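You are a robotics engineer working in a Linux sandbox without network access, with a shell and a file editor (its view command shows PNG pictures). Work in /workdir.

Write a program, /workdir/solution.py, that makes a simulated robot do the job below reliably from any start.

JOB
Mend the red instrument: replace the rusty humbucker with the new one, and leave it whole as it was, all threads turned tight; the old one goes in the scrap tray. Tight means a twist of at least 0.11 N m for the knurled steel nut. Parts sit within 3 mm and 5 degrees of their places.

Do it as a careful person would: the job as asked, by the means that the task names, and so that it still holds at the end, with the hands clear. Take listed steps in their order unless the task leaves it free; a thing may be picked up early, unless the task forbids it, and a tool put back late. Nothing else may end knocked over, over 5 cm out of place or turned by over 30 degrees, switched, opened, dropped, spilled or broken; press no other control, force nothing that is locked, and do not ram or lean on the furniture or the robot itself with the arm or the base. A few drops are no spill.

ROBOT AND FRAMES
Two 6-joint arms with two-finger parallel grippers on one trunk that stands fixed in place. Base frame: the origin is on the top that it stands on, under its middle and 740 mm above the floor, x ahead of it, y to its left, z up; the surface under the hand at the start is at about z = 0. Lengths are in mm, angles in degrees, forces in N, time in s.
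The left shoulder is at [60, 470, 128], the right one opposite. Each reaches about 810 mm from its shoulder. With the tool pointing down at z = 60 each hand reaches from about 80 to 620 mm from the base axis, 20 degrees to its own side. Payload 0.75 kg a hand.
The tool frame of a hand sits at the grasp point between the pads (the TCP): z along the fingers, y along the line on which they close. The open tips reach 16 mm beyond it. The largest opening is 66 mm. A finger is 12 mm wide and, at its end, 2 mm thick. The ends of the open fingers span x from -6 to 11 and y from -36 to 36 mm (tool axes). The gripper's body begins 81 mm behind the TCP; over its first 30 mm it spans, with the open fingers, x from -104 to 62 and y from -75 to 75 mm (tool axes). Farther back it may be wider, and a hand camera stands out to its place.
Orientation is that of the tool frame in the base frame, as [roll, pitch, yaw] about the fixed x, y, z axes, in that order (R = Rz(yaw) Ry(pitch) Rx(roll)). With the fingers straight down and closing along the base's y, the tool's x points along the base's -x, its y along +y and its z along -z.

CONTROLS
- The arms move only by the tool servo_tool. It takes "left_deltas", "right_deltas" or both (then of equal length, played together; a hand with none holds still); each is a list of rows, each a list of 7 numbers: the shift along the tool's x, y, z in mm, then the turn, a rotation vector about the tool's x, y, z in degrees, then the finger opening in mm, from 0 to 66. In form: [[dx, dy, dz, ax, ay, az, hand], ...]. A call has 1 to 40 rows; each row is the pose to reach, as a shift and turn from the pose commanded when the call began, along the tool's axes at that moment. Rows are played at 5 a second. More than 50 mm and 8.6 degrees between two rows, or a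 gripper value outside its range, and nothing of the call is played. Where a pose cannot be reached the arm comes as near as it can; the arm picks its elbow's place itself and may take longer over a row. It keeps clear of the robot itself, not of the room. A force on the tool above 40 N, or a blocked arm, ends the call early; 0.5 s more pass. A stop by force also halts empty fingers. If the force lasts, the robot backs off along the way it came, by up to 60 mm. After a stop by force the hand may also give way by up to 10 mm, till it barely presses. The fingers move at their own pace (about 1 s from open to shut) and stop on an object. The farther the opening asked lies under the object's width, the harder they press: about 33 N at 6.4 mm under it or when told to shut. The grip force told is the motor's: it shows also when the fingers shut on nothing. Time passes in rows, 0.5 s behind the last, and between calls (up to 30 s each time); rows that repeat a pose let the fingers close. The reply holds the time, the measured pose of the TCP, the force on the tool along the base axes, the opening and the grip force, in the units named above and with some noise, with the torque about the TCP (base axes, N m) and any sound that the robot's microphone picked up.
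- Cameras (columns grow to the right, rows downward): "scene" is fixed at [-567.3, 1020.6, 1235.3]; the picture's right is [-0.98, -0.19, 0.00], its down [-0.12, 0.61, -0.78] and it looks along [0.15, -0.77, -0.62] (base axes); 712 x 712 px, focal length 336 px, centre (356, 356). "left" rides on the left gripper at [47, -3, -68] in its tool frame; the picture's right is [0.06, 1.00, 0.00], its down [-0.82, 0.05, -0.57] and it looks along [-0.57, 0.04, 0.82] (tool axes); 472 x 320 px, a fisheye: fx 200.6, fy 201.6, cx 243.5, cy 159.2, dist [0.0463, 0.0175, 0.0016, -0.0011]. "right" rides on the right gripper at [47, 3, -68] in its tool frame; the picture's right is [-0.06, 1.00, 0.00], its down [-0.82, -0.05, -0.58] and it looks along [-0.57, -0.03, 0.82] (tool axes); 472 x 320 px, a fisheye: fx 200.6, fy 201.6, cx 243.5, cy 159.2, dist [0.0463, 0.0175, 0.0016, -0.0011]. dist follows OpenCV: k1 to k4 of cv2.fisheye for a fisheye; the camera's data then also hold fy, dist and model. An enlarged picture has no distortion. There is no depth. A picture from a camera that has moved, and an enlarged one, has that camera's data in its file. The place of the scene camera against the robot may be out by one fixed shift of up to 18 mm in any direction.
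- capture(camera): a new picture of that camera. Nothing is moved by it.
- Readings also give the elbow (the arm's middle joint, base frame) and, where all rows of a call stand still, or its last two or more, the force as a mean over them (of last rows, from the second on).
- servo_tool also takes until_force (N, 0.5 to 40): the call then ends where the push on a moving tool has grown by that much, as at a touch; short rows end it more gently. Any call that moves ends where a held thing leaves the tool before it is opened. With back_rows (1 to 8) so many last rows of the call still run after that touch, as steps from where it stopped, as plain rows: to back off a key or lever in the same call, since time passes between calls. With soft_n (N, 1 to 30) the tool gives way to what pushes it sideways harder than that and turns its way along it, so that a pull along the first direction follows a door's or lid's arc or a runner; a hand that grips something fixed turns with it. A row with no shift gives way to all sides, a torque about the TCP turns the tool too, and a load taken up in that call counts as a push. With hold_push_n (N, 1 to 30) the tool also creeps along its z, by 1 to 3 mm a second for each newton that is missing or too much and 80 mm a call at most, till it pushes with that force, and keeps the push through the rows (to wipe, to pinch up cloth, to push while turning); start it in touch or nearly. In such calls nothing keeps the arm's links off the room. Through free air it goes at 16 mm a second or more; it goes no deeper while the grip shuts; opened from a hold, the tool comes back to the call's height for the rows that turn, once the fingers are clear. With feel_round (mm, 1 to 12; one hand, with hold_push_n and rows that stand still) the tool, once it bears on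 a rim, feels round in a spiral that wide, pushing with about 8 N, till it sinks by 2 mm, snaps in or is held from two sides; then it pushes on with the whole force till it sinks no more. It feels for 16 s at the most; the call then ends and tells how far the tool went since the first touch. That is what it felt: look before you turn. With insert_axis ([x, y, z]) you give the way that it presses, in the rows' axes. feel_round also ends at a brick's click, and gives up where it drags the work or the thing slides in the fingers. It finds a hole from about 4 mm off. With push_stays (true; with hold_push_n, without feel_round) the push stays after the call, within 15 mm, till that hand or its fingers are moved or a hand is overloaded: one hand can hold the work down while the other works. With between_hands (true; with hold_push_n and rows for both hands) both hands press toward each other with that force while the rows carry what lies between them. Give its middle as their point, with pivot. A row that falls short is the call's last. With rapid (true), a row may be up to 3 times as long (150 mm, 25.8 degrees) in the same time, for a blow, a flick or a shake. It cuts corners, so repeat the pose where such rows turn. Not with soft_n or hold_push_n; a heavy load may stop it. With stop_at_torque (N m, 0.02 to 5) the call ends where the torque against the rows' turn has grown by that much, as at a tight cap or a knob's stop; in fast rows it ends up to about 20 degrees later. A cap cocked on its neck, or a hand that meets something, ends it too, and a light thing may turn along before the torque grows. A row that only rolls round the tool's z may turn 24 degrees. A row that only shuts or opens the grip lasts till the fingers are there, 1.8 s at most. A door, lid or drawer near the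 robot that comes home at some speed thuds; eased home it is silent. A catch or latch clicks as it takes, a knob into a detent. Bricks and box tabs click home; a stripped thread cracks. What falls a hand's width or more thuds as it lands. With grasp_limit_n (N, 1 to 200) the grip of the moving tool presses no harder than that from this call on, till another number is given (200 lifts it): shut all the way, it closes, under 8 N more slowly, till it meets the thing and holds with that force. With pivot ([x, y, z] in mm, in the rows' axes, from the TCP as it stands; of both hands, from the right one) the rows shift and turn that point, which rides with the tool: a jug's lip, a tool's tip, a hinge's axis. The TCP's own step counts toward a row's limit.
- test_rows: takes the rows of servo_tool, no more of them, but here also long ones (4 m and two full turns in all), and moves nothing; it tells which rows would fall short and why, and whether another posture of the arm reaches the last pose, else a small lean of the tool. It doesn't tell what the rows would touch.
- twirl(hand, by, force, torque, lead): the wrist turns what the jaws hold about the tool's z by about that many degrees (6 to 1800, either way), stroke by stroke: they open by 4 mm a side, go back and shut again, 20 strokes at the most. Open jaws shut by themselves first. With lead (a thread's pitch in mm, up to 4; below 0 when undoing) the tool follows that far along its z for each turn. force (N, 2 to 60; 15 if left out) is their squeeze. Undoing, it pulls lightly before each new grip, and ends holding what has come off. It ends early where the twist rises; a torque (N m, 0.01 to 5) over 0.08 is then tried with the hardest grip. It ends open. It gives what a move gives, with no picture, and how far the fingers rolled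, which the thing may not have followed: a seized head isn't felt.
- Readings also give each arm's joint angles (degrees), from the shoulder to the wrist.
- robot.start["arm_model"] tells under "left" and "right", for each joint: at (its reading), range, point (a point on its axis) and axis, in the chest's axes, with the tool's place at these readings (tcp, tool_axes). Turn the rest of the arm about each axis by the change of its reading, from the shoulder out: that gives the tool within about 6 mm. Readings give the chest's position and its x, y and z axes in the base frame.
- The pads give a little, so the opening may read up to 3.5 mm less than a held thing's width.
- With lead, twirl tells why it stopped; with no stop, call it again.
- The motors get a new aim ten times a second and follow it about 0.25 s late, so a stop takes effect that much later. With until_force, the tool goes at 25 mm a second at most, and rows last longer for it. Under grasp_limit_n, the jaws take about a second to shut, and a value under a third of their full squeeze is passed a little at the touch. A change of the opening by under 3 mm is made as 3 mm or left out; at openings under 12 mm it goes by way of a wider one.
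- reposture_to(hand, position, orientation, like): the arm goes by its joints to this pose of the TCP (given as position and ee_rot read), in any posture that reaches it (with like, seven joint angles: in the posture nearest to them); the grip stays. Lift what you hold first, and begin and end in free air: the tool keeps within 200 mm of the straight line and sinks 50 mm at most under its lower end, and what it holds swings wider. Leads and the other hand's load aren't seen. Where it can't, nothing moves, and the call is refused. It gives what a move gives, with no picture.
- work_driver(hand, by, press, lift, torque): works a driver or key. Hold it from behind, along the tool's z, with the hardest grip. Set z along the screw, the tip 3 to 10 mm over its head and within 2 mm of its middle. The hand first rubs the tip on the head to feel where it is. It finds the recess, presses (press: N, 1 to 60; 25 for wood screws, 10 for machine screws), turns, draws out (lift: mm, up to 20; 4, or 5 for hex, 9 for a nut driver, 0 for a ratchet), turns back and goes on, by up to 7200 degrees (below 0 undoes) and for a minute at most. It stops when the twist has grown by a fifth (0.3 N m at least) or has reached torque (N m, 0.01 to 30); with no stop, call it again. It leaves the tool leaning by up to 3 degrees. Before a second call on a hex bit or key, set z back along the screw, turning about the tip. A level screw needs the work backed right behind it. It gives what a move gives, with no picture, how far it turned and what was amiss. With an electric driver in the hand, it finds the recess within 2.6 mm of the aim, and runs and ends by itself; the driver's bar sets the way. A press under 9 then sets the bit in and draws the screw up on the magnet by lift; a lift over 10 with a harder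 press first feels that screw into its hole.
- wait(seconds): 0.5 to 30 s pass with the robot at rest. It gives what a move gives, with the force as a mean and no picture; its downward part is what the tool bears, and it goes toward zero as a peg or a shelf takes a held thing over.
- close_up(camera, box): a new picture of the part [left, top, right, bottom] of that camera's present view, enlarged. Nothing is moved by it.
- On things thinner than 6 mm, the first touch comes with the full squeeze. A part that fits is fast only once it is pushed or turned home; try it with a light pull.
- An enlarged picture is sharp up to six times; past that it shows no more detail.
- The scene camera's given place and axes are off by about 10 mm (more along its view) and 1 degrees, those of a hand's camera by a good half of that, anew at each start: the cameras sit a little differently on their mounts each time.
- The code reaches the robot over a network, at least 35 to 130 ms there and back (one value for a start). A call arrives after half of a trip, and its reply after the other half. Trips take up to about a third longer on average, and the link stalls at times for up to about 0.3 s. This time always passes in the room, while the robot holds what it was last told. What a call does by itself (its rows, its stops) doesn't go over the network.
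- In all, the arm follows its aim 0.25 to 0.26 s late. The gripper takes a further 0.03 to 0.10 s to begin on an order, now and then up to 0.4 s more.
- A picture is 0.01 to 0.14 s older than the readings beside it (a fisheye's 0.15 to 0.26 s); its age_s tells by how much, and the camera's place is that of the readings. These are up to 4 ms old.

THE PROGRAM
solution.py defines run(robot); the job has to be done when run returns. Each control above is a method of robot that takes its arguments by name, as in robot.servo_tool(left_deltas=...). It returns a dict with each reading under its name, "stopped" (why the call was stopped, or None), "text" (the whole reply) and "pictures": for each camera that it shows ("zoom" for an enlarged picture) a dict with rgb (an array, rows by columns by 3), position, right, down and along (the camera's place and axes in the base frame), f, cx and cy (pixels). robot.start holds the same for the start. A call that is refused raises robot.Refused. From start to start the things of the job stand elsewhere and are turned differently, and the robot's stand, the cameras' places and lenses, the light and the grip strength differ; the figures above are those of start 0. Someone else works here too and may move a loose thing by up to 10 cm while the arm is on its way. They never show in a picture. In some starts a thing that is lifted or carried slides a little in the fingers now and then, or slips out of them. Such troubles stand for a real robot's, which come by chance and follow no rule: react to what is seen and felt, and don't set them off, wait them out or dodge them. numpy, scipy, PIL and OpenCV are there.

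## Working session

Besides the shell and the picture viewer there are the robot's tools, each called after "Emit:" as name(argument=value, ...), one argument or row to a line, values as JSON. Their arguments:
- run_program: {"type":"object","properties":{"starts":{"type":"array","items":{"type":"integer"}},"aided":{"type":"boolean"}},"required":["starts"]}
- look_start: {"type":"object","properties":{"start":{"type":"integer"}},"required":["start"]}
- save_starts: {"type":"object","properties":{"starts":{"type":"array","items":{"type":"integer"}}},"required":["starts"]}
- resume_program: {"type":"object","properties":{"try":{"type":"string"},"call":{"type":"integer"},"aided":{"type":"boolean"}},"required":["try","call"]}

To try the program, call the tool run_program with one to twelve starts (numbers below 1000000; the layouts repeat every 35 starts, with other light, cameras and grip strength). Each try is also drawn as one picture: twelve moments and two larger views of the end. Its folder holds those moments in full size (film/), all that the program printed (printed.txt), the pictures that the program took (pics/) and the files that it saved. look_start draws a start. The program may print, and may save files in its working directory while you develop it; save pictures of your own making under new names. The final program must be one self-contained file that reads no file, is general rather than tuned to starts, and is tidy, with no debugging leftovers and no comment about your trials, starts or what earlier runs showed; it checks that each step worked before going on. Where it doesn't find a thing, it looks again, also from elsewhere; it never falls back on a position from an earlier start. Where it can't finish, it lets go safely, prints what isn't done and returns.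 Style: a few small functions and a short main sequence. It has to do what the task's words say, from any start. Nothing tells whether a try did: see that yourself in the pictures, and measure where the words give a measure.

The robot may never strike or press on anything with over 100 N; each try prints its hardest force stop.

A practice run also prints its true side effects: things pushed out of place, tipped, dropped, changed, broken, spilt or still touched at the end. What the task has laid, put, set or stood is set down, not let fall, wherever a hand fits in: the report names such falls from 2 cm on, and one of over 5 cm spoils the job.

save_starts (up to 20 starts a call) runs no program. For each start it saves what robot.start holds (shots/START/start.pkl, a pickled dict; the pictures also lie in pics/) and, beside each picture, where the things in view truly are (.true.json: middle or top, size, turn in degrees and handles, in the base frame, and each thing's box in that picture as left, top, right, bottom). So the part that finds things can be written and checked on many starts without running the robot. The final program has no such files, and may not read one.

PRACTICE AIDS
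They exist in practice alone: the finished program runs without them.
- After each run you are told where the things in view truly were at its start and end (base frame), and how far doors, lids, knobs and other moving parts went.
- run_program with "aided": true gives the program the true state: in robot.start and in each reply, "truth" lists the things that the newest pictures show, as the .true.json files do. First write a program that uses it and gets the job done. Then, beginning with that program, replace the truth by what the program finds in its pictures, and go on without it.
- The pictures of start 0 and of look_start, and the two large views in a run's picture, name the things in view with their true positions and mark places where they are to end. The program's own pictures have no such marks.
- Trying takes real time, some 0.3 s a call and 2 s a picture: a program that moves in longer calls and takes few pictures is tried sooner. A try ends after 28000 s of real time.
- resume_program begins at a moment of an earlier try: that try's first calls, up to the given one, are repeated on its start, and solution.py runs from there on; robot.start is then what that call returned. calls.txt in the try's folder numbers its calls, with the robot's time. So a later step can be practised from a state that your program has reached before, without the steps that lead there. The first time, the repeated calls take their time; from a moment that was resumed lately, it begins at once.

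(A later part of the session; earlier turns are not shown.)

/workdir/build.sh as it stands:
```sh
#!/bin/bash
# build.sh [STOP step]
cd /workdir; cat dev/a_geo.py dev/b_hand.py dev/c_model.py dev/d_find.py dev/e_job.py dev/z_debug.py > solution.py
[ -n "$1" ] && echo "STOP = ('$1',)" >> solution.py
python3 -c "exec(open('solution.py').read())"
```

Emit:
run_program(
  starts=[250,251,252,253,254,255,256,257,258,259,260,261],
)

```text
start 250: the program ran to its end; ended at 1474 s after 1223 calls; force stops 0; side effects: none; picture: runs/099_start250/film.png
truly, at the start (base frame, mm): new humbucker middle [272.0, -349.0, 14.0], turned -124.0 degrees; scratch plate middle [349.0, 17.0, 58.0], turned -90.0 degrees; knurled steel nut middle [277.0, 65.0, 56.0], turned -90.0 degrees; knurled steel nut middle [270.0, 15.0, 56.0], turned -90.0 degrees; knurled steel nut middle [266.0, -33.0, 56.0], turned -90.0 degrees; dome knob middle [277.0, 65.0, 71.0], turned -90.0 degrees; dome knob middle [270.0, 15.0, 71.0], turned -90.0 degrees; rusty humbucker middle [366.0, -13.0, 50.0], turned -90.0 degrees; scrap tray top [410.0, -416.0, 4.0], turned -94.0 degrees; bass neck middle [415.0, 566.0, 13.0], turned -90.0 degrees; scrap tray middle [410.0, -416.0, 15.0], turned -94.0 degrees; bass tuner middle [204.0, 440.0, 28.0], turned -88.0 degrees; bass tuner middle [201.0, 555.0, 28.0], turned -94.0 degrees; bass tuner middle [202.0, 325.0, 28.0], turned -92.0 degrees; leaflet middle [610.0, -143.0, 133.0], turned -93.0 degrees; bass tuner middle [204.0, 670.0, 28.0], turned -87.0 degrees
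truly, at the end (base frame, mm): new humbucker middle [366.0, -13.0, 50.0], turned -90.0 degrees; scratch plate middle [349.0, 16.0, 58.0], turned -90.0 degrees; knurled steel nut middle [277.0, 65.0, 56.0], turned -31.0 degrees; knurled steel nut middle [270.0, 15.0, 56.0], turned 22.0 degrees; knurled steel nut middle [266.0, -33.0, 56.0], turned -75.0 degrees; dome knob middle [277.0, 65.0, 71.0], turned -92.0 degrees; dome knob middle [270.0, 15.0, 71.0], turned -93.0 degrees; rusty humbucker middle [404.0, -413.0, 18.0], turned 178.0 degrees; scrap tray top [410.0, -416.0, 4.0], turned -94.0 degrees; bass tuner middle [202.0, 325.0, 28.0], turned -92.0 degrees; scrap tray middle [410.0, -416.0, 15.0], turned -94.0 degrees; bass tuner middle [204.0, 440.0, 28.0], turned -88.0 degrees; leaflet middle [610.0, -143.0, 133.0], turned -93.0 degrees; bass neck middle [415.0, 566.0, 13.0], turned -90.0 degrees; bass tuner middle [201.0, 555.0, 28.0], turned -94.0 degrees; folded teal t-shirt middle [324.0, -648.0, 31.0], turned -89.0 degrees
Nut 1 is tight, with a twist of 0.19 N m.
Nut 2 is tight, with a twist of 0.18 N m.
Nut 3 is tight, with a twist of 0.20 N m.
The humbucker is replaced and the instrument is whole again.

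start 251: the program ran to its end; ended at 1380 s after 1156 calls; force stops 0; side effects: none; picture: runs/099_start251/film.png
truly, at the start (base frame, mm): new humbucker middle [273.0, -289.0, 14.0], turned 98.0 degrees; scratch plate middle [349.0, 17.0, 58.0], turned -90.0 degrees; knurled steel nut middle [270.0, 15.0, 56.0], turned -90.0 degrees; knurled steel nut middle [266.0, -33.0, 56.0], turned -90.0 degrees; dome knob middle [277.0, 65.0, 71.0], turned -90.0 degrees; dome knob middle [270.0, 15.0, 71.0], turned -90.0 degrees; rusty humbucker middle [366.0, -13.0, 50.0], turned -90.0 degrees; scrap tray top [364.0, -426.0, 4.0], turned -88.0 degrees; scrap tray middle [364.0, -426.0, 15.0], turned -88.0 degrees; leaflet middle [617.0, -191.0, 133.0], turned -93.0 degrees; folded teal t-shirt middle [324.0, -648.0, 31.0], turned -89.0 degrees; folded teal t-shirt middle [327.0, -644.0, 10.0], turned -91.0 degrees; bass tuner middle [202.0, 325.0, 28.0], turned -92.0 degrees
truly, at the end (base frame, mm): new humbucker middle [366.0, -13.0, 50.0], turned 90.0 degrees; scratch plate middle [349.0, 17.0, 58.0], turned -91.0 degrees; knurled steel nut middle [277.0, 65.0, 56.0], turned -127.0 degrees; knurled steel nut middle [270.0, 15.0, 56.0], turned -98.0 degrees; knurled steel nut middle [266.0, -33.0, 56.0], turned -85.0 degrees; dome knob middle [277.0, 65.0, 71.0], turned -87.0 degrees; dome knob middle [270.0, 15.0, 71.0], turned -87.0 degrees; rusty humbucker middle [357.0, -425.0, 18.0], turned -178.0 degrees; scrap tray top [364.0, -426.0, 4.0], turned -88.0 degrees; bass tuner middle [202.0, 325.0, 28.0], turned -92.0 degrees; scrap tray middle [364.0, -426.0, 15.0], turned -88.0 degrees; bass tuner middle [204.0, 440.0, 28.0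], turned -88.0 degrees; leaflet middle [617.0, -191.0, 133.0], turned -93.0 degrees; bass neck middle [415.0, 566.0, 13.0], turned -90.0 degrees; bass tuner middle [201.0, 555.0, 28.0], turned -94.0 degrees; folded teal t-shirt middle [324.0, -648.0, 31.0], turned -89.0 degrees
Nut 1 is tight, with a twist of 0.20 N m.
Nut 2 is tight, with a twist of 0.19 N m.
Nut 3 is tight, with a twist of 0.20 N m.
The humbucker is replaced and the instrument is whole again.

start 252: the program ran to its end; ended at 1487 s after 1202 calls; force stops 0; side effects: none; picture: runs/099_start252/film.png
truly, at the start (base frame, mm): new humbucker middle [124.0, -293.0, 14.0], turned 105.0 degrees; scratch plate middle [349.0, 17.0, 58.0], turned -90.0 degrees; knurled steel nut middle [277.0, 65.0, 56.0], turned -90.0 degrees; knurled steel nut middle [270.0, 15.0, 56.0], turned -90.0 degrees; knurled steel nut middle [266.0, -33.0, 56.0], turned -90.0 degrees; dome knob middle [277.0, 65.0, 71.0], turned -90.0 degrees; dome knob middle [270.0, 15.0, 71.0], turned -90.0 degrees; rusty humbucker middle [366.0, -13.0, 50.0], turned -90.0 degrees; scrap tray top [527.0, -414.0, 4.0], turned -91.0 degrees; scrap tray middle [527.0, -414.0, 15.0], turned -91.0 degrees; folded teal t-shirt middle [324.0, -648.0, 31.0], turned -89.0 degrees; leaflet middle [610.0, -68.0, 133.0], turned -90.0 degrees; folded teal t-shirt middle [327.0, -644.0, 10.0], turned -91.0 degrees; bass tuner middle [202.0, 325.0, 28.0], turned -92.0 degrees
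truly, at the end (base frame, mm): new humbucker middle [366.0, -13.0, 50.0], turned 90.0 degrees; scratch plate middle [350.0, 16.0, 58.0], turned -90.0 degrees; knurled steel nut middle [277.0, 65.0, 56.0], turned -92.0 degrees; knurled steel nut middle [270.0, 15.0, 56.0], turned -150.0 degrees; knurled steel nut middle [266.0, -33.0, 56.0], turned -133.0 degrees; dome knob middle [277.0, 65.0, 71.0], turned -89.0 degrees; dome knob middle [270.0, 15.0, 71.0], turned -90.0 degrees; rusty humbucker middle [514.0, -419.0, 18.0], turned 179.0 degrees; scrap tray top [527.0, -414.0, 4.0], turned -91.0 degrees; bass tuner middle [202.0, 325.0, 28.0], turned -92.0 degrees; bass tuner middle [204.0, 440.0, 28.0], turned -88.0 degrees; scrap tray middle [527.0, -414.0, 15.0], turned -91.0 degrees; bass neck middle [415.0, 566.0, 13.0], turned -90.0 degrees; bass tuner middle [201.0, 555.0, 28.0], turned -94.0 degrees; leaflet middle [610.0, -68.0, 133.0], turned -90.0 degrees; folded teal t-shirt middle [324.0, -648.0, 31.0], turned -89.0 degrees
Nut 1 is tight, with a twist of 0.19 N m.
Nut 2 is tight, with a twist of 0.20 N m.
Nut 3 is tight, with a twist of 0.22 N m.
The humbucker is replaced and the instrument is whole again.

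start 253: the program ran to its end; ended at 1461 s after 1252 calls; force stops 0; side effects: none; picture: runs/099_start253/film.png
truly, at the start (base frame, mm): new humbucker middle [78.0, -312.0, 14.0], turned -51.0 degrees; scratch plate middle [349.0, 17.0, 58.0], turned -90.0 degrees; knurled steel nut middle [277.0, 65.0, 56.0], turned -90.0 degrees; knurled steel nut middle [270.0, 15.0, 56.0], turned -90.0 degrees; knurled steel nut middle [266.0, -33.0, 56.0], turned -90.0 degrees; dome knob middle [277.0, 65.0, 71.0], turned -90.0 degrees; dome knob middle [270.0, 15.0, 71.0], turned -90.0 degrees; rusty humbucker middle [366.0, -13.0, 50.0], turned -90.0 degrees; scrap tray top [362.0, -381.0, 4.0], turned -111.0 degrees; scrap tray middle [362.0, -381.0, 15.0], turned -111.0 degrees; leaflet middle [622.0, -113.0, 133.0], turned -89.0 degrees; bass tuner middle [202.0, 325.0, 28.0], turned -92.0 degrees
truly, at the end (base frame, mm): new humbucker middle [365.0, -13.0, 50.0], turned -90.0 degrees; scratch plate middle [349.0, 18.0, 58.0], turned -90.0 degrees; knurled steel nut middle [277.0, 65.0, 56.0], turned -28.0 degrees; knurled steel nut middle [270.0, 15.0, 56.0], turned -116.0 degrees; knurled steel nut middle [266.0, -33.0, 56.0], turned -113.0 degrees; dome knob middle [277.0, 65.0, 71.0], turned -89.0 degrees; dome knob middle [270.0, 15.0, 71.0], turned -101.0 degrees; rusty humbucker middle [348.0, -380.0, 18.0], turned 158.0 degrees; scrap tray top [362.0, -381.0, 4.0], turned -111.0 degrees; bass tuner middle [202.0, 325.0, 28.0], turned -92.0 degrees; scrap tray middle [362.0, -381.0, 15.0], turned -111.0 degrees; bass tuner middle [204.0, 440.0, 28.0], turned -88.0 degrees; bass neck middle [415.0, 566.0, 13.0], turned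 -90.0 degrees; leaflet middle [622.0, -113.0, 133.0], turned -89.0 degrees; bass tuner middle [201.0, 555.0, 28.0], turned -94.0 degrees; folded teal t-shirt middle [324.0, -648.0, 31.0], turned -89.0 degrees
Nut 1 is tight, with a twist of 0.19 N m.
Nut 2 is tight, with a twist of 0.20 N m.
Nut 3 is tight, with a twist of 0.20 N m.
The humbucker is replaced and the instrument is whole again.

start 254: the program ran to its end; ended at 1435 s after 1202 calls; force stops 0; side effects: none; picture: runs/099_start254/film.png
truly, at the start (base frame, mm): new humbucker middle [193.0, -332.0, 14.0], turned -2.0 degrees; scratch plate middle [349.0, 17.0, 58.0], turned -90.0 degrees; knurled steel nut middle [277.0, 65.0, 56.0], turned -90.0 degrees; knurled steel nut middle [270.0, 15.0, 56.0], turned -90.0 degrees; knurled steel nut middle [266.0, -33.0, 56.0], turned -90.0 degrees; dome knob middle [277.0, 65.0, 71.0], turned -90.0 degrees; dome knob middle [270.0, 15.0, 71.0], turned -90.0 degrees; rusty humbucker middle [366.0, -13.0, 50.0], turned -90.0 degrees; scrap tray top [357.0, -388.0, 4.0], turned -83.0 degrees; scrap tray middle [357.0, -388.0, 15.0], turned -83.0 degrees; leaflet middle [610.0, -165.0, 133.0], turned -95.0 degrees; bass tuner middle [202.0, 325.0, 28.0], turned -92.0 degrees
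truly, at the end (base frame, mm): new humbucker middle [366.0, -13.0, 50.0], turned -90.0 degrees; scratch plate middle [349.0, 16.0, 58.0], turned -90.0 degrees; knurled steel nut middle [277.0, 65.0, 56.0], turned -105.0 degrees; knurled steel nut middle [270.0, 15.0, 56.0], turned -97.0 degrees; knurled steel nut middle [266.0, -33.0, 56.0], turned -97.0 degrees; dome knob middle [277.0, 65.0, 71.0], turned -89.0 degrees; dome knob middle [270.0, 15.0, 71.0], turned -91.0 degrees; rusty humbucker middle [346.0, -390.0, 18.0], turned -173.0 degrees; scrap tray top [357.0, -388.0, 4.0], turned -83.0 degrees; bass tuner middle [202.0, 325.0, 28.0], turned -92.0 degrees; scrap tray middle [357.0, -388.0, 15.0], turned -83.0 degrees; bass tuner middle [204.0, 440.0, 28.0], turned -88.0 degrees; leaflet middle [610.0, -165.0, 133.0], turned -95.0 degrees; bass neck middle [415.0, 566.0, 13.0], turned -90.0 degrees; folded teal t-shirt middle [324.0, -648.0, 31.0], turned -89.0 degrees; folded teal t-shirt middle [327.0, -644.0, 10.0], turned -91.0 degrees
Nut 1 is tight, with a twist of 0.22 N m.
Nut 2 is tight, with a twist of 0.20 N m.
Nut 3 is tight, with a twist of 0.20 N m.
The humbucker is replaced and the instrument is whole again.

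start 255: the program ran to its end; ended at 1582 s after 1253 calls; force stops 0; side effects: none; picture: runs/099_start255/film.png
truly, at the start (base frame, mm): new humbucker middle [190.0, -351.0, 14.0], turned -70.0 degrees; scratch plate middle [349.0, 17.0, 58.0], turned -90.0 degrees; knurled steel nut middle [277.0, 65.0, 56.0], turned -90.0 degrees; knurled steel nut middle [270.0, 15.0, 56.0], turned -90.0 degrees; knurled steel nut middle [266.0, -33.0, 56.0], turned -90.0 degrees; dome knob middle [277.0, 65.0, 71.0], turned -90.0 degrees; dome knob middle [270.0, 15.0, 71.0], turned -90.0 degrees; rusty humbucker middle [366.0, -13.0, 50.0], turned -90.0 degrees; scrap tray top [377.0, -357.0, 4.0], turned -100.0 degrees; scrap tray middle [377.0, -357.0, 15.0], turned -100.0 degrees; leaflet middle [608.0, -133.0, 133.0], turned -89.0 degrees; bass tuner middle [202.0, 325.0, 28.0], turned -92.0 degrees; folded teal t-shirt middle [324.0, -648.0, 31.0], turned -89.0 degrees; folded teal t-shirt middle [327.0, -644.0, 10.0], turned -91.0 degrees
truly, at the end (base frame, mm): new humbucker middle [366.0, -13.0, 50.0], turned -90.0 degrees; scratch plate middle [349.0, 16.0, 58.0], turned -90.0 degrees; knurled steel nut middle [277.0, 65.0, 56.0], turned -112.0 degrees; knurled steel nut middle [270.0, 15.0, 56.0], turned -121.0 degrees; knurled steel nut middle [266.0, -33.0, 56.0], turned -96.0 degrees; dome knob middle [277.0, 65.0, 71.0], turned -91.0 degrees; dome knob middle [270.0, 15.0, 71.0], turned -88.0 degrees; rusty humbucker middle [371.0, -350.0, 18.0], turned 171.0 degrees; scrap tray top [377.0, -357.0, 4.0], turned -100.0 degrees; bass tuner middle [202.0, 325.0, 28.0], turned -92.0 degrees; scrap tray middle [377.0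, -357.0, 15.0], turned -100.0 degrees; bass tuner middle [204.0, 440.0, 28.0], turned -88.0 degrees; leaflet middle [608.0, -133.0, 133.0], turned -89.0 degrees; bass neck middle [415.0, 566.0, 13.0], turned -90.0 degrees; bass tuner middle [201.0, 555.0, 28.0], turned -94.0 degrees; folded teal t-shirt middle [324.0, -648.0, 31.0], turned -89.0 degrees
Nut 1 is tight, with a twist of 0.18 N m.
Trying again: the nut is not where it was
Nut 2 is tight, with a twist of 0.18 N m.
Nut 3 is tight, with a twist of 0.20 N m.
The humbucker is replaced and the instrument is whole again.

start 256: the program ran to its end; ended at 1489 s after 1233 calls; force stops 0; side effects: none; picture: runs/099_start256/film.png
truly, at the start (base frame, mm): new humbucker middle [215.0, -429.0, 14.0], turned 29.0 degrees; scratch plate middle [349.0, 17.0, 58.0], turned -90.0 degrees; knurled steel nut middle [277.0, 65.0, 56.0], turned -90.0 degrees; knurled steel nut middle [270.0, 15.0, 56.0], turned -90.0 degrees; knurled steel nut middle [266.0, -33.0, 56.0], turned -90.0 degrees; dome knob middle [277.0, 65.0, 71.0], turned -90.0 degrees; dome knob middle [270.0, 15.0, 71.0], turned -90.0 degrees; rusty humbucker middle [366.0, -13.0, 50.0], turned -90.0 degrees; scrap tray top [500.0, -393.0, 4.0], turned -92.0 degrees; scrap tray middle [500.0, -393.0, 15.0], turned -92.0 degrees; leaflet middle [603.0, -25.0, 133.0], turned -89.0 degrees; bass tuner middle [202.0, 325.0, 28.0], turned -92.0 degrees
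truly, at the end (base frame, mm): new humbucker middle [366.0, -13.0, 50.0], turned 90.0 degrees; scratch plate middle [350.0, 16.0, 58.0], turned -90.0 degrees; knurled steel nut middle [277.0, 65.0, 56.0], turned -72.0 degrees; knurled steel nut middle [270.0, 15.0, 56.0], turned -89.0 degrees; knurled steel nut middle [266.0, -33.0, 56.0], turned -90.0 degrees; dome knob middle [277.0, 65.0, 71.0], turned -86.0 degrees; dome knob middle [270.0, 15.0, 71.0], turned -61.0 degrees; rusty humbucker middle [496.0, -388.0, 18.0], turned 178.0 degrees; scrap tray top [500.0, -393.0, 4.0], turned -92.0 degrees; bass tuner middle [202.0, 325.0, 28.0], turned -92.0 degrees; bass tuner middle [204.0, 440.0, 28.0], turned -88.0 degrees; scrap tray middle [500.0, -393.0, 15.0], turned -92.0 degrees; bass neck middle [415.0, 566.0, 13.0], turned -90.0 degrees; bass tuner middle [201.0, 555.0, 28.0], turned -94.0 degrees; leaflet middle [603.0, -25.0, 133.0], turned -89.0 degrees; folded teal t-shirt middle [324.0, -648.0, 31.0], turned -89.0 degrees
Nut 1 is tight, with a twist of 0.18 N m.
Nut 2 is tight, with a twist of 0.18 N m.
Nut 3 is tight, with a twist of 0.18 N m.
The humbucker is replaced and the instrument is whole again.

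start 257: the program ran to its end; ended at 1520 s after 1260 calls; force stops 0; side effects: none; picture: runs/099_start257/film.png
truly, at the start (base frame, mm): new humbucker middle [214.0, -367.0, 14.0], turned -77.0 degrees; scratch plate middle [349.0, 17.0, 58.0], turned -90.0 degrees; knurled steel nut middle [277.0, 65.0, 56.0], turned -90.0 degrees; knurled steel nut middle [270.0, 15.0, 56.0], turned -90.0 degrees; knurled steel nut middle [266.0, -33.0, 56.0], turned -90.0 degrees; dome knob middle [277.0, 65.0, 71.0], turned -90.0 degrees; dome knob middle [270.0, 15.0, 71.0], turned -90.0 degrees; rusty humbucker middle [366.0, -13.0, 50.0], turned -90.0 degrees; scrap tray top [378.0, -353.0, 4.0], turned -67.0 degrees; bass neck middle [415.0, 566.0, 13.0], turned -90.0 degrees; scrap tray middle [378.0, -353.0, 15.0], turned -67.0 degrees; bass tuner middle [204.0, 440.0, 28.0], turned -88.0 degrees; bass tuner middle [201.0, 555.0, 28.0], turned -94.0 degrees; bass tuner middle [202.0, 325.0, 28.0], turned -92.0 degrees; leaflet middle [618.0, -163.0, 133.0], turned -86.0 degrees; bass tuner middle [204.0, 670.0, 28.0], turned -87.0 degrees
truly, at the end (base frame, mm): new humbucker middle [367.0, -12.0, 50.0], turned -90.0 degrees; scratch plate middle [350.0, 17.0, 58.0], turned -90.0 degrees; knurled steel nut middle [277.0, 65.0, 56.0], turned -115.0 degrees; knurled steel nut middle [270.0, 15.0, 56.0], turned -94.0 degrees; knurled steel nut middle [266.0, -33.0, 56.0], turned -80.0 degrees; dome knob middle [277.0, 65.0, 71.0], turned -89.0 degrees; dome knob middle [270.0, 15.0, 71.0], turned -94.0 degrees; rusty humbucker middle [369.0, -355.0, 18.0], turned -156.0 degrees; scrap tray top [378.0, -353.0, 4.0], turned -67.0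 degrees; scrap tray middle [378.0, -353.0, 15.0], turned -67.0 degrees; bass tuner middle [202.0, 325.0, 28.0], turned -92.0 degrees; bass tuner middle [204.0, 440.0, 28.0], turned -88.0 degrees; leaflet middle [618.0, -163.0, 133.0], turned -86.0 degrees; bass neck middle [415.0, 566.0, 13.0], turned -90.0 degrees; bass tuner middle [201.0, 555.0, 28.0], turned -94.0 degrees; folded teal t-shirt middle [324.0, -648.0, 31.0], turned -89.0 degrees
Trying again: the nut is not where it was
Nut 1 is tight, with a twist of 0.19 N m.
Nut 2 is tight, with a twist of 0.20 N m.
Nut 3 is tight, with a twist of 0.21 N m.
The humbucker is replaced and the instrument is whole again.

start 258: the program ran to its end; ended at 1694 s after 1347 calls; force stops 0; side effects: none; picture: runs/099_start258/film.png
truly, at the start (base frame, mm): new humbucker middle [294.0, -349.0, 14.0], turned 15.0 degrees; scratch plate middle [349.0, 17.0, 58.0], turned -90.0 degrees; knurled steel nut middle [277.0, 65.0, 56.0], turned -90.0 degrees; knurled steel nut middle [270.0, 15.0, 56.0], turned -90.0 degrees; knurled steel nut middle [266.0, -33.0, 56.0], turned -90.0 degrees; dome knob middle [277.0, 65.0, 71.0], turned -90.0 degrees; dome knob middle [270.0, 15.0, 71.0], turned -90.0 degrees; rusty humbucker middle [366.0, -13.0, 50.0], turned -90.0 degrees; scrap tray top [431.0, -416.0, 4.0], turned -88.0 degrees; scrap tray middle [431.0, -416.0, 15.0], turned -88.0 degrees; leaflet middle [597.0, -64.0, 133.0], turned -87.0 degrees; bass tuner middle [202.0, 325.0, 28.0], turned -92.0 degrees; folded teal t-shirt middle [324.0, -648.0, 31.0], turned -89.0 degrees; folded teal t-shirt middle [327.0, -644.0, 10.0], turned -91.0 degrees
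truly, at the end (base frame, mm): new humbucker middle [366.0, -13.0, 50.0], turned 90.0 degrees; scratch plate middle [349.0, 16.0, 58.0], turned -90.0 degrees; knurled steel nut middle [277.0, 65.0, 56.0], turned -120.0 degrees; knurled steel nut middle [270.0, 15.0, 56.0], turned -156.0 degrees; knurled steel nut middle [266.0, -33.0, 56.0], turned -176.0 degrees; dome knob middle [277.0, 65.0, 71.0], turned -90.0 degrees; dome knob middle [270.0, 15.0, 71.0], turned -94.0 degrees; rusty humbucker middle [420.0, -416.0, 18.0], turned -178.0 degrees; scrap tray top [431.0, -416.0, 4.0], turned -88.0 degrees; bass tuner middle [202.0, 325.0, 28.0], turned -92.0 degrees; scrap tray middle [431.0, -416.0, 15.0], turned -88.0 degrees; bass tuner middle [204.0, 440.0, 28.0], turned -88.0 degrees; bass neck middle [415.0, 566.0, 13.0], turned -90.0 degrees; bass tuner middle [201.0, 555.0, 28.0], turned -94.0 degrees; leaflet middle [597.0, -64.0, 133.0], turned -87.0 degrees; folded teal t-shirt middle [324.0, -648.0, 31.0], turned -89.0 degrees
Nut 1 is tight, with a twist of 0.18 N m.
Nut 2 is tight, with a twist of 0.19 N m.
Trying again: the nut is not where it was
Nut 3 is tight, with a twist of 0.21 N m.
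The humbucker is replaced and the instrument is whole again.

start 259: the program ran to its end; ended at 1534 s after 1236 calls; force stops 0; side effects: none; picture: runs/099_start259/film.png
truly, at the start (base frame, mm): new humbucker middle [197.0, -245.0, 14.0], turned -88.0 degrees; scratch plate middle [349.0, 17.0, 58.0], turned -90.0 degrees; knurled steel nut middle [277.0, 65.0, 56.0], turned -90.0 degrees; knurled steel nut middle [270.0, 15.0, 56.0], turned -90.0 degrees; knurled steel nut middle [266.0, -33.0, 56.0], turned -90.0 degrees; dome knob middle [277.0, 65.0, 71.0], turned -90.0 degrees; dome knob middle [270.0, 15.0, 71.0], turned -90.0 degrees; rusty humbucker middle [366.0, -13.0, 50.0], turned -90.0 degrees; scrap tray top [368.0, -344.0, 4.0], turned -68.0 degrees; scrap tray middle [368.0, -344.0, 15.0], turned -68.0 degrees; leaflet middle [628.0, -214.0, 133.0], turned -92.0 degrees; bass tuner middle [202.0, 325.0, 28.0], turned -92.0 degrees; folded teal t-shirt middle [324.0, -648.0, 31.0], turned -89.0 degrees
truly, at the end (base frame, mm): new humbucker middle [366.0, -13.0, 50.0], turned -90.0 degrees; scratch plate middle [350.0, 16.0, 58.0], turned -90.0 degrees; knurled steel nut middle [277.0, 65.0, 56.0], turned -110.0 degrees; knurled steel nut middle [270.0, 15.0, 56.0], turned -96.0 degrees; knurled steel nut middle [266.0, -33.0, 56.0], turned -96.0 degrees; dome knob middle [277.0, 65.0, 71.0], turned -16.0 degrees; dome knob middle [270.0, 15.0, 71.0], turned -92.0 degrees; rusty humbucker middle [357.0, -350.0, 18.0], turned -158.0 degrees; scrap tray top [368.0, -344.0, 4.0], turned -68.0 degrees; scrap tray middle [368.0, -344.0, 15.0], turned -68.0 degrees; bass tuner middle [202.0, 325.0, 28.0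], turned -92.0 degrees; bass tuner middle [204.0, 440.0, 28.0], turned -88.0 degrees; leaflet middle [628.0, -214.0, 133.0], turned -92.0 degrees; bass neck middle [415.0, 566.0, 13.0], turned -90.0 degrees; folded teal t-shirt middle [324.0, -648.0, 31.0], turned -89.0 degrees; folded teal t-shirt middle [327.0, -644.0, 10.0], turned -91.0 degrees
Nut 1 is tight, with a twist of 0.18 N m.
Nut 2 is tight, with a twist of 0.18 N m.
Nut 3 is tight, with a twist of 0.19 N m.
Trying again: the left hand met something on its way
The humbucker is replaced and the instrument is whole again.

start 260: the program ran to its end; ended at 1506 s after 1228 calls; force stops 0; side effects: none; picture: runs/099_start260/film.png
truly, at the start (base frame, mm): new humbucker middle [86.0, -244.0, 14.0], turned -84.0 degrees; scratch plate middle [349.0, 17.0, 58.0], turned -90.0 degrees; knurled steel nut middle [277.0, 65.0, 56.0], turned -90.0 degrees; knurled steel nut middle [270.0, 15.0, 56.0], turned -90.0 degrees; knurled steel nut middle [266.0, -33.0, 56.0], turned -90.0 degrees; dome knob middle [277.0, 65.0, 71.0], turned -90.0 degrees; dome knob middle [270.0, 15.0, 71.0], turned -90.0 degrees; rusty humbucker middle [366.0, -13.0, 50.0], turned -90.0 degrees; scrap tray top [362.0, -363.0, 4.0], turned -97.0 degrees; scrap tray middle [362.0, -363.0, 15.0], turned -97.0 degrees; bass tuner middle [202.0, 325.0, 28.0], turned -92.0 degrees; leaflet middle [629.0, -167.0, 133.0], turned -90.0 degrees; folded teal t-shirt middle [324.0, -648.0, 31.0], turned -89.0 degrees; folded teal t-shirt middle [327.0, -644.0, 10.0], turned -91.0 degrees
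truly, at the end (base frame, mm): new humbucker middle [366.0, -13.0, 50.0], turned -90.0 degrees; scratch plate middle [349.0, 16.0, 58.0], turned -90.0 degrees; knurled steel nut middle [277.0, 65.0, 56.0], turned -166.0 degrees; knurled steel nut middle [270.0, 15.0, 56.0], turned -98.0 degrees; knurled steel nut middle [266.0, -33.0, 56.0], turned -97.0 degrees; dome knob middle [277.0, 65.0, 71.0], turned -93.0 degrees; dome knob middle [270.0, 15.0, 71.0], turned -99.0 degrees; rusty humbucker middle [347.0, -363.0, 18.0], turned 171.0 degrees; scrap tray top [362.0, -363.0, 4.0], turned -97.0 degrees; scrap tray middle [362.0, -363.0, 15.0], turned -97.0 degrees; bass tuner middle [202.0, 325.0, 28.0], turned -92.0 degrees; bass tuner middle [204.0, 440.0, 28.0], turned -88.0 degrees; leaflet middle [629.0, -167.0, 133.0], turned -90.0 degrees; bass neck middle [415.0, 566.0, 13.0], turned -90.0 degrees; bass tuner middle [201.0, 555.0, 28.0], turned -94.0 degrees; folded teal t-shirt middle [324.0, -648.0, 31.0], turned -89.0 degrees
Nut 1 is tight, with a twist of 0.21 N m.
Nut 2 is tight, with a twist of 0.20 N m.
Nut 3 is tight, with a twist of 0.20 N m.
The humbucker is replaced and the instrument is whole again.

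start 261: the program ran to its end; ended at 1474 s after 1203 calls; force stops 0; side effects: none; picture: runs/099_start261/film.png
truly, at the start (base frame, mm): new humbucker middle [286.0, -292.0, 14.0], turned -54.0 degrees; scratch plate middle [349.0, 17.0, 58.0], turned -90.0 degrees; knurled steel nut middle [277.0, 65.0, 56.0], turned -90.0 degrees; knurled steel nut middle [270.0, 15.0, 56.0], turned -90.0 degrees; knurled steel nut middle [266.0, -33.0, 56.0], turned -90.0 degrees; dome knob middle [277.0, 65.0, 71.0], turned -90.0 degrees; dome knob middle [270.0, 15.0, 71.0], turned -90.0 degrees; rusty humbucker middle [366.0, -13.0, 50.0], turned -90.0 degrees; scrap tray top [374.0, -421.0, 4.0], turned -96.0 degrees; bass tuner middle [204.0, 440.0, 28.0], turned -88.0 degrees; bass neck middle [415.0, 566.0, 13.0], turned -90.0 degrees; bass tuner middle [201.0, 555.0, 28.0], turned -94.0 degrees; bass tuner middle [202.0, 325.0, 28.0], turned -92.0 degrees; scrap tray middle [374.0, -421.0, 15.0], turned -96.0 degrees; bass tuner middle [204.0, 670.0, 28.0], turned -87.0 degrees; leaflet middle [598.0, -184.0, 133.0], turned -89.0 degrees
truly, at the end (base frame, mm): new humbucker middle [366.0, -13.0, 50.0], turned -90.0 degrees; scratch plate middle [350.0, 16.0, 58.0], turned -90.0 degrees; knurled steel nut middle [277.0, 65.0, 56.0], turned -120.0 degrees; knurled steel nut middle [270.0, 15.0, 56.0], turned -167.0 degrees; knurled steel nut middle [266.0, -33.0, 56.0], turned -63.0 degrees; dome knob middle [277.0, 65.0, 71.0], turned -90.0 degrees; dome knob middle [270.0, 15.0, 71.0], turned -95.0 degrees; rusty humbucker middle [364.0, -420.0, 18.0], turned 174.0 degrees; scrap tray top [374.0, -421.0, 4.0], turned -96.0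 degrees; bass tuner middle [202.0, 325.0, 28.0], turned -92.0 degrees; scrap tray middle [374.0, -421.0, 15.0], turned -96.0 degrees; bass tuner middle [204.0, 440.0, 28.0], turned -88.0 degrees; leaflet middle [598.0, -184.0, 133.0], turned -89.0 degrees; bass neck middle [415.0, 566.0, 13.0], turned -90.0 degrees; bass tuner middle [201.0, 555.0, 28.0], turned -94.0 degrees; folded teal t-shirt middle [324.0, -648.0, 31.0], turned -89.0 degrees
Nut 1 is tight, with a twist of 0.19 N m.
Nut 2 is tight, with a twist of 0.20 N m.
Nut 3 is tight, with a twist of 0.18 N m.
The humbucker is replaced and the instrument is whole again.
```

```bash
cd /workdir && wc -l runs/099_start259/calls.txt && tail -n 175 runs/099_start259/calls.txt | cut -c1-110 | awk 'NR<=4'; grep -n -i -E "stop|touch|force" runs/099_start259/calls.txt | tail -40 | cut -c1-170; ls runs/099_start259/pics | tail -3
```

```text
1236 runs/099_start259/calls.txt
1062 1345.9 s servo_tool
1063 1346.9 s servo_tool
1064 1347.9 s servo_tool
1065 1348.9 s servo_tool
992_zoom.png
996_zoom.json
996_zoom.png
```

```bash
cd /workdir && ./build.sh && cat sm.sh
```

```text
#!/bin/bash
# sm.sh RUNPREFIX : one line per start + troubles
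for d in /workdir/runs/$1_start*; do echo "$(basename $d): $(grep -E 'FAILED|FINISHED' $d/printed.txt | head -1 | sed 's/||.*\[/ [/' | cut -c1-260) [$(grep '^==' $d/printed.txt | tail -1)] $(grep '> screw_down' $d/printed.txt | awk '{printf "%s ",$3}') $(grep -c 'heard: snap' $d/printed.txt) snaps $(grep -o 'heard: [a-z ]*' $d/printed.txt | grep -v 'snap\|pop' | tr '\n' ' ')"; awk '/^== /{t=$2} /^Trying|^Beginning|see_held False|^DROPPED/{print "   ",t,$0} /> search/{if(t!="supplies")print "   ",t,$0}' $d/printed.txt | grep -v 'Trying again.*slipped' | sed 's/False.*/False/; s/  */ /g; s/\.0\b//g; s/Trying again: the//; s/ > search [a-z ]*\[/ found [/' | cut -c1-150 | uniq -c | sed 's/^ *1 //'; grep -A25 'CRASH' $d/printed.txt | grep -v '^$' | tail -7; done
```

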